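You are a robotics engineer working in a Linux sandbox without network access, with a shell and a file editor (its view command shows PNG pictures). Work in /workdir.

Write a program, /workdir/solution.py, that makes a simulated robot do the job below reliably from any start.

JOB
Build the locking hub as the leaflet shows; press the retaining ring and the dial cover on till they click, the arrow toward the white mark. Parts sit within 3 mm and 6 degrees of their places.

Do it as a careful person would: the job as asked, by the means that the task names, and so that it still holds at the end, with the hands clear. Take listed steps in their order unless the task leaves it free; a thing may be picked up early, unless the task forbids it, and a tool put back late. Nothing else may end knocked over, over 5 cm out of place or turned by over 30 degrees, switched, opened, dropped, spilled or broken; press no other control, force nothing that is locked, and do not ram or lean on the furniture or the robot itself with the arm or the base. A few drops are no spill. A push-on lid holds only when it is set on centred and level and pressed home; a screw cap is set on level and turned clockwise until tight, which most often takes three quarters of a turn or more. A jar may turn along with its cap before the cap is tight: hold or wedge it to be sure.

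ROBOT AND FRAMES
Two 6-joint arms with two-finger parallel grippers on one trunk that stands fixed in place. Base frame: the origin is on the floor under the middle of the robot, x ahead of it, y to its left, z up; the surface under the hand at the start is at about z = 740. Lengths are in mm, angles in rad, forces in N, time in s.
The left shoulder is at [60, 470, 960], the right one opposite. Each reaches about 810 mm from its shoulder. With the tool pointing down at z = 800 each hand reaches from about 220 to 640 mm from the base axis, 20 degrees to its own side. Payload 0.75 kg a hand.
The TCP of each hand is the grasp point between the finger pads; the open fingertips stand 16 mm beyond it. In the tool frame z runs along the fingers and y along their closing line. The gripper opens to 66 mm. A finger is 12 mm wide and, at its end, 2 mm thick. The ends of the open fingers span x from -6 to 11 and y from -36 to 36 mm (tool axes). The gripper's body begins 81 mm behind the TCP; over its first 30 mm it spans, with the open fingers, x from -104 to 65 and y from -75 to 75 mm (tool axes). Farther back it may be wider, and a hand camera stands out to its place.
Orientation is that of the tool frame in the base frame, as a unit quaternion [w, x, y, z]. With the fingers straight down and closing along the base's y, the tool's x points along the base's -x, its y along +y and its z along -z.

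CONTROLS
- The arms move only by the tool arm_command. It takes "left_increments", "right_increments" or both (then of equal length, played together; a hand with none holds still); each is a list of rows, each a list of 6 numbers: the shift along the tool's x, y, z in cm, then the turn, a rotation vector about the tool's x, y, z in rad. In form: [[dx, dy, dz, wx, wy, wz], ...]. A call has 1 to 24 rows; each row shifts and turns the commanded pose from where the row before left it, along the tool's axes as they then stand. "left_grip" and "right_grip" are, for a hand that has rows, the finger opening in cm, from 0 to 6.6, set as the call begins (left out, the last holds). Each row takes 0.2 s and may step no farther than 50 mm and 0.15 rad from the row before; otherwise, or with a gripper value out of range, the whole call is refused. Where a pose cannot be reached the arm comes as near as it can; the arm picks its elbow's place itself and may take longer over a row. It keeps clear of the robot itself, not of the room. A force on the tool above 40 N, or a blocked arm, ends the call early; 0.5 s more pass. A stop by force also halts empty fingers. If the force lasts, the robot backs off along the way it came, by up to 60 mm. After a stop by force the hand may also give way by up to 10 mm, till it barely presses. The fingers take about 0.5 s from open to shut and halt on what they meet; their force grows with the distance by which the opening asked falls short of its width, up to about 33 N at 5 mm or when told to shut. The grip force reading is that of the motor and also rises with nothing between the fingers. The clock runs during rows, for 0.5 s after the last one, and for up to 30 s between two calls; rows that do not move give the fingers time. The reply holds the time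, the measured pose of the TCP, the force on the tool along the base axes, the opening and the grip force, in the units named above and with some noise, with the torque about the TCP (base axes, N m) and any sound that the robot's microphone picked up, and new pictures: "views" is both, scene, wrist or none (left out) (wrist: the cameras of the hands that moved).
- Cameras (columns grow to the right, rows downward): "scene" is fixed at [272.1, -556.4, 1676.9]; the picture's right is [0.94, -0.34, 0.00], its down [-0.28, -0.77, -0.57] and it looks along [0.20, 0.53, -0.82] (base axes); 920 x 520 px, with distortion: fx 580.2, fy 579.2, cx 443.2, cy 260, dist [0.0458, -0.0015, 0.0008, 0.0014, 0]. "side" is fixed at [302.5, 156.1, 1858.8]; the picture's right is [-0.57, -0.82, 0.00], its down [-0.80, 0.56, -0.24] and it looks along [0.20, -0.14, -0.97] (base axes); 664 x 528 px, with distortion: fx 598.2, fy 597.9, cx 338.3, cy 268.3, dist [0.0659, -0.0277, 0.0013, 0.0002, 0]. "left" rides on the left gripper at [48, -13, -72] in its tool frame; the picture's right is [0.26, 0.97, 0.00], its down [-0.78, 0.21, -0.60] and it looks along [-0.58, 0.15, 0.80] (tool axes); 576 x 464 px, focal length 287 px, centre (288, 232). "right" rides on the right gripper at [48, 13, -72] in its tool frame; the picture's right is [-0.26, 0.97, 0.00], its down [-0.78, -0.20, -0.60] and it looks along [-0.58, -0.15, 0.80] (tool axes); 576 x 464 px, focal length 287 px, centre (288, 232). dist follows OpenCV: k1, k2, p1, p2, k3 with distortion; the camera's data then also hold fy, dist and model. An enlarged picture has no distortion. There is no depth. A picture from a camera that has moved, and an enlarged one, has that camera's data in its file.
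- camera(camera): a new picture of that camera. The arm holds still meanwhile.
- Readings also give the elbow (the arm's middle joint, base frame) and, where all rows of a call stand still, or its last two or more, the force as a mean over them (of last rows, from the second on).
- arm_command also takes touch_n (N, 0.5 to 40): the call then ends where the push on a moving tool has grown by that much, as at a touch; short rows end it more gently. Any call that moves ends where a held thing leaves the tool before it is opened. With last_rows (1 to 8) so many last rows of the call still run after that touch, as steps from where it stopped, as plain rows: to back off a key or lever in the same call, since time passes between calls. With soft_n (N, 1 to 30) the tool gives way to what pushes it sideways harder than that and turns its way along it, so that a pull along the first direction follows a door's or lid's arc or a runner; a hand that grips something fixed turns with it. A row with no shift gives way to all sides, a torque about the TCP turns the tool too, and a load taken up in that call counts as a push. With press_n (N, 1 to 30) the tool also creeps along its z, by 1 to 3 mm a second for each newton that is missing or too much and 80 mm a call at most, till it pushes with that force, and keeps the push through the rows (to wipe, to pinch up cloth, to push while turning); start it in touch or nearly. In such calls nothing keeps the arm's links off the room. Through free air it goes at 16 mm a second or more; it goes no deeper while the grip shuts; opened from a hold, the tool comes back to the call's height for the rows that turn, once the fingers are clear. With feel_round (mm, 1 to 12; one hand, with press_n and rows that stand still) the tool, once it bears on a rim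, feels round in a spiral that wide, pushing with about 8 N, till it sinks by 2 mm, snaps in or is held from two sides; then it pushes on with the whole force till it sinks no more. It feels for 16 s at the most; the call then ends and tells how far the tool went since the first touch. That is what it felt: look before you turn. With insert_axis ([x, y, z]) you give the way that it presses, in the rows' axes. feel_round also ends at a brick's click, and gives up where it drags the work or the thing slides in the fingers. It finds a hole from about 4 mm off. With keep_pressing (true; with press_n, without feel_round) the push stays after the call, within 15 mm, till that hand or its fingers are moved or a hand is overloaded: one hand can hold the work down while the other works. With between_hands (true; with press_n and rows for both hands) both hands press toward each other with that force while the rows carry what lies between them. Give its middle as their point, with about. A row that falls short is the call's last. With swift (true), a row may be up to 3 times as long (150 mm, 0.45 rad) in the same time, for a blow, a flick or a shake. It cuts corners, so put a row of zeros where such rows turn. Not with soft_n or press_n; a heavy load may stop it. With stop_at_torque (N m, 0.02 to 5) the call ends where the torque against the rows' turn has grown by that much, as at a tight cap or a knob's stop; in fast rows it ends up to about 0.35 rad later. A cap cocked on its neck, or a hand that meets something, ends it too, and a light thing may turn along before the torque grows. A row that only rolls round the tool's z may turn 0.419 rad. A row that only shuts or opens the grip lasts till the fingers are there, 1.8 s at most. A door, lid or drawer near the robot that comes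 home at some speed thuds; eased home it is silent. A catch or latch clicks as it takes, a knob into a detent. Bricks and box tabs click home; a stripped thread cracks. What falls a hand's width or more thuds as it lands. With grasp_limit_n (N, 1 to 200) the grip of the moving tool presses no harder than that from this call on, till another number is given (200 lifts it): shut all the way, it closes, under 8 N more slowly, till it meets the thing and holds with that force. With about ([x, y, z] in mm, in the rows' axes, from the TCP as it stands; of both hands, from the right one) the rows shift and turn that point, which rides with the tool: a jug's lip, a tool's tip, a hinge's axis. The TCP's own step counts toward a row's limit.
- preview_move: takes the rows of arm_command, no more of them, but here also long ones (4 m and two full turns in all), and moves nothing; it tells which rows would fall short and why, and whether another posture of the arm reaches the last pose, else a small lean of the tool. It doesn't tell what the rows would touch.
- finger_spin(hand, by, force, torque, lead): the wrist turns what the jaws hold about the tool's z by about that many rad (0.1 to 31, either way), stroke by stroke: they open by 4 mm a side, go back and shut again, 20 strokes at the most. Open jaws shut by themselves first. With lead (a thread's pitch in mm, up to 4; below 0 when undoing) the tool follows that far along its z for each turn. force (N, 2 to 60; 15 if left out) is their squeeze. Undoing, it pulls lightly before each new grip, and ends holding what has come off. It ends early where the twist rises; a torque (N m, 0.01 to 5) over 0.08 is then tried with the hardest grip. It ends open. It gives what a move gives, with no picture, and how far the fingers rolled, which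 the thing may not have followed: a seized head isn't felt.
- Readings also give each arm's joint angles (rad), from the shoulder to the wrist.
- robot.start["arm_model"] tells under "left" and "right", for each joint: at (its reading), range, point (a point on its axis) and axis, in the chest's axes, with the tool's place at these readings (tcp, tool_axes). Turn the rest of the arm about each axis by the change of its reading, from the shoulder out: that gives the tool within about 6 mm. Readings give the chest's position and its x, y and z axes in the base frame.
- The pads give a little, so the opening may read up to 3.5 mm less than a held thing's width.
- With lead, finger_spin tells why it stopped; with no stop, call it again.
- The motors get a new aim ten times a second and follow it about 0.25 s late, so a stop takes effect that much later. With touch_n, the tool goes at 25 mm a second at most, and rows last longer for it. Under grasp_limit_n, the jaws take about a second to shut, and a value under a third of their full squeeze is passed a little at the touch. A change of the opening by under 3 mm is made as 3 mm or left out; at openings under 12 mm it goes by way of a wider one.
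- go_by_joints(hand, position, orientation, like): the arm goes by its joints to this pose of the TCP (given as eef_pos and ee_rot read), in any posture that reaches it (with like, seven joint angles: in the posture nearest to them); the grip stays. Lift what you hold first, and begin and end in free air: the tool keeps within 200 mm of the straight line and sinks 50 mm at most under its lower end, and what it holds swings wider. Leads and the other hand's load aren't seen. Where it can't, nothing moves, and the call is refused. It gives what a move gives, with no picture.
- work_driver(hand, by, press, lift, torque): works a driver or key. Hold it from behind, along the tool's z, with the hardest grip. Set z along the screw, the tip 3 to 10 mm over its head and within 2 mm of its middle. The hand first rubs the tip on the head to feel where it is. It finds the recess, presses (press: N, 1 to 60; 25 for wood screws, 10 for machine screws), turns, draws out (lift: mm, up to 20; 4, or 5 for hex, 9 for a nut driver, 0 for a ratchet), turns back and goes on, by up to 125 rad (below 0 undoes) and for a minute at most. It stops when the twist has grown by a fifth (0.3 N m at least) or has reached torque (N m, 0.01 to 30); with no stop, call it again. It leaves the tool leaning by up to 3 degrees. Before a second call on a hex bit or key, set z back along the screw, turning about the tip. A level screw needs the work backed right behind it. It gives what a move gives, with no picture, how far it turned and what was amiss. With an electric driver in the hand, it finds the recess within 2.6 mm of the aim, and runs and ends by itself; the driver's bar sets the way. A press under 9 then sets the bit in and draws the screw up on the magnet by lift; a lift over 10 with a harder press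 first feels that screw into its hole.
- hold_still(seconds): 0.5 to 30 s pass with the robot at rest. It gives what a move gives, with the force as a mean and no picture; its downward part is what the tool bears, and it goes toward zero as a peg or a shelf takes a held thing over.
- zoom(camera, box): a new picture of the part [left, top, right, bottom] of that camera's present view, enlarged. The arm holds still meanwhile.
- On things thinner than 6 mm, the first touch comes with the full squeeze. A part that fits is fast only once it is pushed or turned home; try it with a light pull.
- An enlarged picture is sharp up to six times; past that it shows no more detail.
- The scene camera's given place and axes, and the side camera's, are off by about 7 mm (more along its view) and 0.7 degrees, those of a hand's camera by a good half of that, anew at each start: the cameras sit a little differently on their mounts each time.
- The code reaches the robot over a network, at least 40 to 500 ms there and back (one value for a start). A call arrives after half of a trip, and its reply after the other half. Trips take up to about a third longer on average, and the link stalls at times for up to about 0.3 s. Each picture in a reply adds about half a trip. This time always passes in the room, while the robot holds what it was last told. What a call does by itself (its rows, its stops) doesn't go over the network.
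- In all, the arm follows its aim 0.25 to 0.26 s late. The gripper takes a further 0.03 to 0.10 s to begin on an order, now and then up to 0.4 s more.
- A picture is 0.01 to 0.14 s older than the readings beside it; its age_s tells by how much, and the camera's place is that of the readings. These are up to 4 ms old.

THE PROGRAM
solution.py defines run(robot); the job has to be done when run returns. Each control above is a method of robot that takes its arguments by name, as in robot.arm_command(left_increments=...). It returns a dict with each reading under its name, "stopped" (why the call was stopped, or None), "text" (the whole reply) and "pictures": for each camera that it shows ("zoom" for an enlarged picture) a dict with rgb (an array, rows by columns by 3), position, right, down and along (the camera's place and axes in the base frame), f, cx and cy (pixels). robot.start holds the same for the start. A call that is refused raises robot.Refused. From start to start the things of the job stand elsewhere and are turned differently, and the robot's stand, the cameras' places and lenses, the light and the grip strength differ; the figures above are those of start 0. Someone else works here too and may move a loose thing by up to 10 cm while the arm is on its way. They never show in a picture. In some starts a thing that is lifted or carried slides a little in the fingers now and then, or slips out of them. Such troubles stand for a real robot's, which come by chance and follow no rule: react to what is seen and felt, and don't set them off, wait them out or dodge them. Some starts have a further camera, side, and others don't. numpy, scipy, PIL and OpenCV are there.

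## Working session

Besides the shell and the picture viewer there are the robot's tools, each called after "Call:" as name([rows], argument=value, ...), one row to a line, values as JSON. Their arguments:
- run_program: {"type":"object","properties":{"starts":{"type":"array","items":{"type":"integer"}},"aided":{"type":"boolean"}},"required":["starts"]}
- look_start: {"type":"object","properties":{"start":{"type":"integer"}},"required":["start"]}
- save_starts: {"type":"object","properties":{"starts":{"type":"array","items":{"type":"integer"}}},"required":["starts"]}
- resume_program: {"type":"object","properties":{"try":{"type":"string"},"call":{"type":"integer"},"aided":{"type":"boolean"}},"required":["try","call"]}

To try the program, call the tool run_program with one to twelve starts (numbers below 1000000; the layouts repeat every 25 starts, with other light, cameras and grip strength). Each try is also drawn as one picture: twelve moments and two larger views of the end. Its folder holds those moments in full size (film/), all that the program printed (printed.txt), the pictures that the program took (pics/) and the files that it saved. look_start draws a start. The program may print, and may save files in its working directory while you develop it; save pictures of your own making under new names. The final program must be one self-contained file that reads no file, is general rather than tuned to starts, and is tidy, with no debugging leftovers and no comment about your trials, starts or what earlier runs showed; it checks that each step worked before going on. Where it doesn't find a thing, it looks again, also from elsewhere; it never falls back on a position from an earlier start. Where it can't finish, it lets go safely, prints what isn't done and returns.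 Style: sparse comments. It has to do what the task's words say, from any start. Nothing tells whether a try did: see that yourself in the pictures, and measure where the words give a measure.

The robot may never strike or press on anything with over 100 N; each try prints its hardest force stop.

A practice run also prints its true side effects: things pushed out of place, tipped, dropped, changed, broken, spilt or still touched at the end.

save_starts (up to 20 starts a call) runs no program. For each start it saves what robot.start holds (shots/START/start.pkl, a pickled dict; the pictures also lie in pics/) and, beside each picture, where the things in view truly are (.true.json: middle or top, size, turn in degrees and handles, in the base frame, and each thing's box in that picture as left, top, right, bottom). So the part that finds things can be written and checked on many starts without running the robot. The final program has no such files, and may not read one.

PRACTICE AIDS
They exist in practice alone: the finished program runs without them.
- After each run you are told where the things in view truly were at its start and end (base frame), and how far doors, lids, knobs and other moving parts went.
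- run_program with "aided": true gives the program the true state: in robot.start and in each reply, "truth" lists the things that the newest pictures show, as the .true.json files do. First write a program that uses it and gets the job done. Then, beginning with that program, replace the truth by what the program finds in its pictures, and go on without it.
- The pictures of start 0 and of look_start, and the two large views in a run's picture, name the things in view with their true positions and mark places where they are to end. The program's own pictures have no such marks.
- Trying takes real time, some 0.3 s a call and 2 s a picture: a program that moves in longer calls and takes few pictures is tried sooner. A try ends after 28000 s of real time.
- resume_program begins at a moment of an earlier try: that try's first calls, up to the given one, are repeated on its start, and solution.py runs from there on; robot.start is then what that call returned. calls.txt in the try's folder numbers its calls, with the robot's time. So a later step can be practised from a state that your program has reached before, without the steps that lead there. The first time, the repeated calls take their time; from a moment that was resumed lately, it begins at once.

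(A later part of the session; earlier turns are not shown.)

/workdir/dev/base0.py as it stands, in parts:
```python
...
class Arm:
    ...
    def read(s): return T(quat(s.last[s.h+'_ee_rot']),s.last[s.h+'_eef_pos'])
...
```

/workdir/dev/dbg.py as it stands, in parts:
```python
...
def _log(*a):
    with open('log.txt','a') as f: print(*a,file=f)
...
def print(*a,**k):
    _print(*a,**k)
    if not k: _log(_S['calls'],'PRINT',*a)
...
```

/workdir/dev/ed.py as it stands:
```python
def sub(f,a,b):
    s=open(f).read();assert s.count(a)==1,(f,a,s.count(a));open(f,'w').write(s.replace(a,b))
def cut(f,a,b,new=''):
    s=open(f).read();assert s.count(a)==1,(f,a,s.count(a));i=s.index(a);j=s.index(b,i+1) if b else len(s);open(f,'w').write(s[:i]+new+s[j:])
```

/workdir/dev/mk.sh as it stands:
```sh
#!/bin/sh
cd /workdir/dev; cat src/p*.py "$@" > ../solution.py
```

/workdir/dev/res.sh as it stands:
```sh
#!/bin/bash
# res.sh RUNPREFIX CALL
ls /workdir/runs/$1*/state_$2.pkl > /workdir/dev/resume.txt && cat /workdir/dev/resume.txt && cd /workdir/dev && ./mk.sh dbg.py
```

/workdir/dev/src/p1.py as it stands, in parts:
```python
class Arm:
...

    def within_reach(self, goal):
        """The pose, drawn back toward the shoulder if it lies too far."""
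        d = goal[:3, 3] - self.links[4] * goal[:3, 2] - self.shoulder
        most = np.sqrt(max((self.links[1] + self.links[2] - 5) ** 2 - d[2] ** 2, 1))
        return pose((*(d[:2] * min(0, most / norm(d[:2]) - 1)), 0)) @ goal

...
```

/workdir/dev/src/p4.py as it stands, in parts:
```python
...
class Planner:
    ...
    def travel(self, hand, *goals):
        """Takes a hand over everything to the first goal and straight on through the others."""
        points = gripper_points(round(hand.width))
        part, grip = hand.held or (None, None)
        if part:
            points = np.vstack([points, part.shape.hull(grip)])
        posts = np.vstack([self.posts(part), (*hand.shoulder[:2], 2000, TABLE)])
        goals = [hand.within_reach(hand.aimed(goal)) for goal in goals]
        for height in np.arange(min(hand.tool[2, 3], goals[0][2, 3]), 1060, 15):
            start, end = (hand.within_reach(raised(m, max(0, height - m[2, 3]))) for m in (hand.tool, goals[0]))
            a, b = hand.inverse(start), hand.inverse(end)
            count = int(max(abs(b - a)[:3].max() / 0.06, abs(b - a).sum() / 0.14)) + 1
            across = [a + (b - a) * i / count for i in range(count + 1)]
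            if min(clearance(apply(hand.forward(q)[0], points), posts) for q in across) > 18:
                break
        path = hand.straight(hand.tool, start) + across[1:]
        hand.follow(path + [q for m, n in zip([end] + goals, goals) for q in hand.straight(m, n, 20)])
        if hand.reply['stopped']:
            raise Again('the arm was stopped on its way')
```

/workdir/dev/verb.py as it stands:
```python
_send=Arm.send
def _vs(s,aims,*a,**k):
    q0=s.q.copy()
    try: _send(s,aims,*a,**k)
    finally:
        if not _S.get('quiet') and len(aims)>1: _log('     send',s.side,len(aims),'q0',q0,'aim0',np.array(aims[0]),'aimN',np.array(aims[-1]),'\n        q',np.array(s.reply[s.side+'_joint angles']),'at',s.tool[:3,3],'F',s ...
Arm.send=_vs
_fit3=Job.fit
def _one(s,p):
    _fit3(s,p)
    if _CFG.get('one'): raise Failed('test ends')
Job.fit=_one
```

Call:
run_program(starts=[300,301,303,306,307,311,312,315,316,320,321,323], aided=true)

```text
start 300: the program ran to its end; ended at 777 s after 555 calls; force stops 0; side effects: none; picture: runs/056_start300/film.png
truly, at the start (base frame, mm): thrust washer middle [539.0, 275.0, 762.0], turned -65.0 degrees; drive gear middle [576.0, 364.0, 759.0], turned -170.0 degrees; return spring middle [374.0, -4.0, 747.0], turned -129.0 degrees; dial spring middle [412.0, -87.0, 746.0], turned -127.0 degrees; clutch ring middle [498.0, -266.0, 746.0], turned 100.0 degrees; cam cup middle [380.0, -301.0, 753.0], turned -125.0 degrees; retaining ring middle [577.0, 193.0, 762.0], turned -65.0 degrees; dial cover middle [651.0, -325.0, 766.0], turned -162.0 degrees
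truly, at the end (base frame, mm): thrust washer middle [560.0, -49.0, 797.0], turned -164.0 degrees; drive gear middle [560.0, -50.0, 812.0], turned 150.0 degrees; return spring middle [559.0, -51.0, 802.0], turned -146.0 degrees; dial spring middle [560.0, -50.0, 843.0], turned -111.0 degrees; clutch ring middle [560.0, -50.0, 815.0], turned 150.0 degrees; cam cup middle [560.0, -50.0, 834.0], turned -170.0 degrees; retaining ring middle [560.0, -50.0, 828.0], turned -113.0 degrees; dial cover middle [560.0, -50.0, 848.0], turned -90.0 degrees; parts board middle [608.0, 259.0, 750.0], turned -69.0 degrees
Trying again: the clutch ring is not in the fingers.

start 301: the program ran to its end; ended at 575 s after 458 calls; force stops 0; side effects: none; picture: runs/056_start301/film.png
truly, at the start (base frame, mm): thrust washer middle [538.0, 194.0, 762.0], turned -122.0 degrees; drive gear middle [413.0, -60.0, 753.0], turned -6.0 degrees; return spring middle [602.0, 124.0, 757.0], turned -60.0 degrees; dial spring middle [414.0, -241.0, 746.0], turned -20.0 degrees; clutch ring middle [640.0, -363.0, 746.0], turned -23.0 degrees; cam cup middle [333.0, -391.0, 753.0], turned -8.0 degrees; retaining ring middle [491.0, 117.0, 762.0], turned -122.0 degrees; dial cover middle [617.0, -504.0, 766.0], turned 25.0 degrees; parts board middle [562.0, 127.0, 750.0], turned -122.0 degrees
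truly, at the end (base frame, mm): thrust washer middle [560.0, -150.0, 797.0], turned -175.0 degrees; drive gear middle [560.0, -150.0, 812.0], turned -30.0 degrees; return spring middle [561.0, -150.0, 802.0], turned -100.0 degrees; dial spring middle [559.0, -150.0, 843.0], turned -16.0 degrees; clutch ring middle [560.0, -150.0, 815.0], turned -31.0 degrees; cam cup middle [559.0, -150.0, 834.0], turned -33.0 degrees; retaining ring middle [560.0, -150.0, 828.0], turned -151.0 degrees; dial cover middle [560.0, -150.0, 848.0], turned -91.0 degrees

start 303: the program ran to its end; ended at 580 s after 459 calls; force stops 0; side effects: none; picture: runs/056_start303/film.png
truly, at the start (base frame, mm): thrust washer middle [523.0, 71.0, 762.0], turned -83.0 degrees; drive gear middle [406.0, -128.0, 753.0], turned 116.0 degrees; return spring middle [353.0, 12.0, 747.0], turned -168.0 degrees; dial spring middle [523.0, -398.0, 746.0], turned 65.0 degrees; clutch ring middle [345.0, -238.0, 746.0], turned 179.0 degrees; cam cup middle [606.0, -485.0, 753.0], turned 164.0 degrees; retaining ring middle [534.0, -18.0, 762.0], turned -83.0 degrees; dial cover middle [405.0, -434.0, 766.0], turned -98.0 degrees; parts board middle [583.0, 33.0, 750.0], turned -83.0 degrees
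truly, at the end (base frame, mm): thrust washer middle [560.0, -250.0, 797.0], turned -128.0 degrees; drive gear middle [560.0, -250.0, 812.0], turned 90.0 degrees; return spring middle [560.0, -251.0, 802.0], turned 147.0 degrees; dial spring middle [559.0, -250.0, 843.0], turned 66.0 degrees; clutch ring middle [560.0, -250.0, 815.0], turned 150.0 degrees; cam cup middle [560.0, -250.0, 834.0], turned -177.0 degrees; retaining ring middle [560.0, -250.0, 828.0], turned -97.0 degrees; dial cover middle [560.0, -250.0, 848.0], turned -90.0 degrees
Trying again: the dial cover is not in the fingers.

start 306: the program ran to its end; ended at 515 s after 415 calls; force stops 0; side effects: none; picture: runs/056_start306/film.png
truly, at the start (base frame, mm): thrust washer middle [426.0, 168.0, 762.0], turned -84.0 degrees; drive gear middle [496.0, 215.0, 763.0], turned -9.0 degrees; return spring middle [404.0, -171.0, 747.0], turned -51.0 degrees; dial spring middle [500.0, -499.0, 746.0], turned 70.0 degrees; clutch ring middle [672.0, -354.0, 746.0], turned 54.0 degrees; cam cup middle [346.0, -330.0, 753.0], turned -74.0 degrees; retaining ring middle [436.0, 79.0, 762.0], turned -84.0 degrees; dial cover middle [508.0, -371.0, 766.0], turned -118.0 degrees; parts board middle [486.0, 129.0, 750.0], turned -84.0 degrees
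truly, at the end (base frame, mm): thrust washer middle [560.0, -150.0, 797.0], turned 164.0 degrees; drive gear middle [560.0, -150.0, 812.0], turned -89.0 degrees; return spring middle [559.0, -150.0, 802.0], turned -70.0 degrees; dial spring middle [560.0, -149.0, 843.0], turned 97.0 degrees; clutch ring middle [560.0, -150.0, 815.0], turned 90.0 degrees; cam cup middle [560.0, -150.0, 834.0], turned -108.0 degrees; retaining ring middle [560.0, -150.0, 828.0], turned -121.0 degrees; dial cover middle [560.0, -150.0, 848.0], turned -90.0 degrees; parts board middle [486.0, 129.0, 750.0], turned -84.0 degrees

start 307: the program ran to its end; ended at 1009 s after 527 calls; force stops 0; side effects: none; picture: runs/056_start307/film.png
truly, at the start (base frame, mm): thrust washer middle [467.0, 229.0, 762.0], turned -87.0 degrees; drive gear middle [406.0, 143.0, 760.0], turned 2.0 degrees; return spring middle [664.0, 148.0, 752.0], turned 119.0 degrees; dial spring middle [326.0, 29.0, 746.0], turned -53.0 degrees; clutch ring middle [589.0, -293.0, 746.0], turned 37.0 degrees; cam cup middle [445.0, -265.0, 753.0], turned -178.0 degrees; retaining ring middle [472.0, 139.0, 762.0], turned -87.0 degrees; dial cover middle [550.0, -443.0, 766.0], turned 157.0 degrees; parts board middle [525.0, 187.0, 750.0], turned -87.0 degrees
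truly, at the end (base frame, mm): thrust washer middle [560.0, -50.0, 797.0], turned -179.0 degrees; drive gear middle [560.0, -50.0, 812.0], turned -30.0 degrees; return spring middle [559.0, -52.0, 802.0], turned -147.0 degrees; dial spring middle [561.0, -49.0, 843.0], turned -79.0 degrees; clutch ring middle [560.0, -49.0, 815.0], turned 30.0 degrees; cam cup middle [560.0, -49.0, 834.0], turned 155.0 degrees; retaining ring middle [560.0, -50.0, 828.0], turned -143.0 degrees; dial cover middle [560.0, -50.0, 848.0], turned -90.0 degrees; parts board middle [525.0, 187.0, 750.0], turned -87.0 degrees
Trying again: the retaining ring is not where it was.

start 311: the program ran to its end; ended at 635 s after 466 calls; force stops 0; side effects: none; picture: runs/056_start311/film.png
truly, at the start (base frame, mm): thrust washer middle [485.0, 182.0, 762.0], turned -93.0 degrees; drive gear middle [341.0, -167.0, 753.0], turned -140.0 degrees; return spring middle [522.0, -12.0, 747.0], turned 73.0 degrees; dial spring middle [710.0, -210.0, 746.0], turned -123.0 degrees; clutch ring middle [490.0, -328.0, 746.0], turned 78.0 degrees; cam cup middle [533.0, -430.0, 753.0], turned -82.0 degrees; retaining ring middle [480.0, 92.0, 762.0], turned -93.0 degrees; dial cover middle [680.0, -347.0, 766.0], turned 169.0 degrees; parts board middle [538.0, 134.0, 750.0], turned -93.0 degrees
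truly, at the end (base frame, mm): thrust washer middle [560.0, -150.0, 797.0], turned -160.0 degrees; drive gear middle [560.0, -150.0, 812.0], turned -150.0 degrees; return spring middle [561.0, -151.0, 802.0], turned 61.0 degrees; dial spring middle [561.0, -149.0, 843.0], turned -122.0 degrees; clutch ring middle [560.0, -151.0, 815.0], turned 90.0 degrees; cam cup middle [560.0, -150.0, 834.0], turned -51.0 degrees; retaining ring middle [560.0, -150.0, 828.0], turned -161.0 degrees; dial cover middle [560.0, -150.0, 848.0], turned -91.0 degrees
Trying again: the retaining ring is not where it was.
Trying again: the cam cup is not in the fingers.

start 312: the program ran to its end; ended at 689 s after 529 calls; force stops 0; side effects: none; picture: runs/056_start312/film.png
truly, at the start (base frame, mm): thrust washer middle [539.0, 210.0, 762.0], turned -107.0 degrees; drive gear middle [647.0, 106.0, 763.0], turned 57.0 degrees; return spring middle [432.0, 93.0, 752.0], turned 73.0 degrees; dial spring middle [420.0, -531.0, 746.0], turned 83.0 degrees; clutch ring middle [347.0, -291.0, 746.0], turned 97.0 degrees; cam cup middle [362.0, -409.0, 753.0], turned 45.0 degrees; retaining ring middle [512.0, 124.0, 762.0], turned -107.0 degrees; dial cover middle [546.0, -400.0, 766.0], turned -42.0 degrees; parts board middle [578.0, 150.0, 750.0], turned -107.0 degrees
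truly, at the end (base frame, mm): thrust washer middle [560.0, -150.0, 797.0], turned -167.0 degrees; drive gear middle [560.0, -150.0, 812.0], turned 90.0 degrees; return spring middle [561.0, -149.0, 802.0], turned 39.0 degrees; dial spring middle [559.0, -150.0, 843.0], turned 128.0 degrees; clutch ring middle [560.0, -149.0, 815.0], turned 30.0 degrees; cam cup middle [560.0, -150.0, 834.0], turned 104.0 degrees; retaining ring middle [560.0, -150.0, 828.0], turned -150.0 degrees; dial cover middle [560.0, -150.0, 848.0], turned -90.0 degrees
Trying again: the thrust washer is not where it was.

start 315: the program ran to its end; ended at 835 s after 489 calls; force stops 0; side effects: none; picture: runs/056_start315/film.png
truly, at the start (base frame, mm): thrust washer middle [553.0, 189.0, 762.0], turned -107.0 degrees; drive gear middle [690.0, 124.0, 763.0], turned -2.0 degrees; return spring middle [377.0, -121.0, 747.0], turned -39.0 degrees; dial spring middle [410.0, 31.0, 746.0], turned 149.0 degrees; clutch ring middle [484.0, -335.0, 746.0], turned -1.0 degrees; cam cup middle [326.0, -347.0, 753.0], turned 46.0 degrees; retaining ring middle [527.0, 103.0, 762.0], turned -107.0 degrees; dial cover middle [678.0, -481.0, 766.0], turned -3.0 degrees; parts board middle [593.0, 130.0, 750.0], turned -107.0 degrees
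truly, at the end (base frame, mm): thrust washer middle [560.0, -150.0, 797.0], turned -169.0 degrees; drive gear middle [560.0, -150.0, 812.0], turned 90.0 degrees; return spring middle [559.0, -151.0, 802.0], turned -53.0 degrees; dial spring middle [560.0, -151.0, 843.0], turned 120.0 degrees; clutch ring middle [561.0, -150.0, 815.0], turned 30.0 degrees; cam cup middle [560.0, -151.0, 834.0], turned 106.0 degrees; retaining ring middle [560.0, -150.0, 828.0], turned -164.0 degrees; dial cover middle [560.0, -150.0, 848.0], turned -90.0 degrees

start 316: the program ran to its end; ended at 834 s after 545 calls; force stops 0; side effects: none; picture: runs/056_start316/film.png
truly, at the start (base frame, mm): thrust washer middle [482.0, 269.0, 762.0], turned -85.0 degrees; drive gear middle [572.0, 75.0, 757.0], turned -128.0 degrees; return spring middle [675.0, 206.0, 753.0], turned -93.0 degrees; dial spring middle [357.0, -256.0, 746.0], turned -90.0 degrees; clutch ring middle [500.0, -296.0, 746.0], turned -99.0 degrees; cam cup middle [603.0, -258.0, 753.0], turned 148.0 degrees; retaining ring middle [490.0, 179.0, 762.0], turned -85.0 degrees; dial cover middle [640.0, -419.0, 766.0], turned -32.0 degrees; parts board middle [540.0, 229.0, 750.0], turned -85.0 degrees
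truly, at the end (base frame, mm): thrust washer middle [560.0, -49.0, 797.0], turned -149.0 degrees; drive gear middle [560.0, -50.0, 812.0], turned -90.0 degrees; return spring middle [559.0, -50.0, 802.0], turned 118.0 degrees; dial spring middle [560.0, -50.0, 843.0], turned 2.0 degrees; clutch ring middle [560.0, -50.0, 815.0], turned -150.0 degrees; cam cup middle [560.0, -50.0, 834.0], turned 179.0 degrees; retaining ring middle [560.0, -50.0, 828.0], turned -153.0 degrees; dial cover middle [560.0, -50.0, 848.0], turned -90.0 degrees; parts board middle [540.0, 229.0, 750.0], turned -85.0 degrees
Trying again: the clutch ring is not in the fingers.

start 320: the program ran to its end; ended at 765 s after 557 calls; force stops 0; side effects: none; picture: runs/056_start320/film.png
truly, at the start (base frame, mm): thrust washer middle [464.0, 204.0, 762.0], turned -110.0 degrees; drive gear middle [542.0, 101.0, 763.0], turned 62.0 degrees; return spring middle [456.0, -41.0, 752.0], turned 74.0 degrees; dial spring middle [684.0, -202.0, 746.0], turned -73.0 degrees; clutch ring middle [387.0, -323.0, 746.0], turned -67.0 degrees; cam cup middle [618.0, -324.0, 753.0], turned 147.0 degrees; retaining ring middle [433.0, 119.0, 762.0], turned -110.0 degrees; dial cover middle [723.0, -517.0, 766.0], turned 132.0 degrees; parts board middle [500.0, 142.0, 750.0], turned -110.0 degrees
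truly, at the end (base frame, mm): thrust washer middle [560.0, -150.0, 797.0], turned -166.0 degrees; drive gear middle [560.0, -150.0, 812.0], turned 29.0 degrees; return spring middle [561.0, -150.0, 802.0], turned 0.0 degrees; dial spring middle [560.0, -149.0, 843.0], turned 14.0 degrees; clutch ring middle [560.0, -150.0, 815.0], turned -150.0 degrees; cam cup middle [560.0, -149.0, 834.0], turned 160.0 degrees; retaining ring middle [560.0, -150.0, 828.0], turned -166.0 degrees; dial cover middle [560.0, -150.0, 848.0], turned -90.0 degrees; parts board middle [500.0, 142.0, 750.0], turned -110.0 degrees
Trying again: the thrust washer is not in the fingers.
Trying again: the clutch ring is not in the fingers.

start 321: the program ran to its end; ended at 818 s after 491 calls; force stops 1, the hardest at 40 N; side effects: none; picture: runs/056_start321/film.png
truly, at the start (base frame, mm): thrust washer middle [524.0, 119.0, 762.0], turned -87.0 degrees; drive gear middle [597.0, 255.0, 753.0], turned -153.0 degrees; return spring middle [289.0, -71.0, 747.0], turned 90.0 degrees; dial spring middle [421.0, 63.0, 746.0], turned -16.0 degrees; clutch ring middle [348.0, -253.0, 746.0], turned -82.0 degrees; cam cup middle [372.0, -360.0, 753.0], turned 6.0 degrees; retaining ring middle [529.0, 29.0, 762.0], turned -87.0 degrees; dial cover middle [706.0, -542.0, 766.0], turned -54.0 degrees; parts board middle [581.0, 77.0, 750.0], turned -87.0 degrees
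truly, at the end (base frame, mm): thrust washer middle [560.0, -150.0, 797.0], turned -161.0 degrees; drive gear middle [560.0, -150.0, 812.0], turned 150.0 degrees; return spring middle [560.0, -150.0, 802.0], turned 61.0 degrees; dial spring middle [558.0, -150.0, 843.0], turned -31.0 degrees; clutch ring middle [560.0, -150.0, 815.0], turned -150.0 degrees; cam cup middle [559.0, -150.0, 834.0], turned 64.0 degrees; retaining ring middle [560.0, -150.0, 828.0], turned -105.0 degrees; dial cover middle [560.0, -150.0, 848.0], turned -90.0 degrees
Trying again: the arm was stopped on its way.
Trying again: the arm was stopped on its way.

start 323: the program ran to its end; ended at 707 s after 514 calls; force stops 1, the hardest at 40 N; side effects: none; picture: runs/056_start323/film.png
truly, at the start (base frame, mm): thrust washer middle [463.0, 167.0, 762.0], turned -86.0 degrees; drive gear middle [699.0, 116.0, 753.0], turned -115.0 degrees; return spring middle [378.0, -42.0, 747.0], turned 2.0 degrees; dial spring middle [673.0, -346.0, 746.0], turned -165.0 degrees; clutch ring middle [368.0, -161.0, 746.0], turned -111.0 degrees; cam cup middle [430.0, -443.0, 753.0], turned 52.0 degrees; retaining ring middle [469.0, 77.0, 762.0], turned -86.0 degrees; dial cover middle [619.0, -477.0, 766.0], turned 40.0 degrees; parts board middle [521.0, 125.0, 750.0], turned -86.0 degrees
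truly, at the end (base frame, mm): thrust washer middle [560.0, -150.0, 797.0], turned -165.0 degrees; drive gear middle [560.0, -150.0, 812.0], turned -90.0 degrees; return spring middle [561.0, -149.0, 802.0], turned -7.0 degrees; dial spring middle [559.0, -151.0, 843.0], turned -149.0 degrees; clutch ring middle [560.0, -150.0, 815.0], turned -90.0 degrees; cam cup middle [559.0, -150.0, 834.0], turned 84.0 degrees; retaining ring middle [560.0, -150.0, 828.0], turned -158.0 degrees; dial cover middle [560.0, -150.0, 848.0], turned -90.0 degrees
Trying again: the arm was stopped on its way.
Trying again: the cam cup is not where it was.
Trying again: the dial cover is not in the fingers.
```

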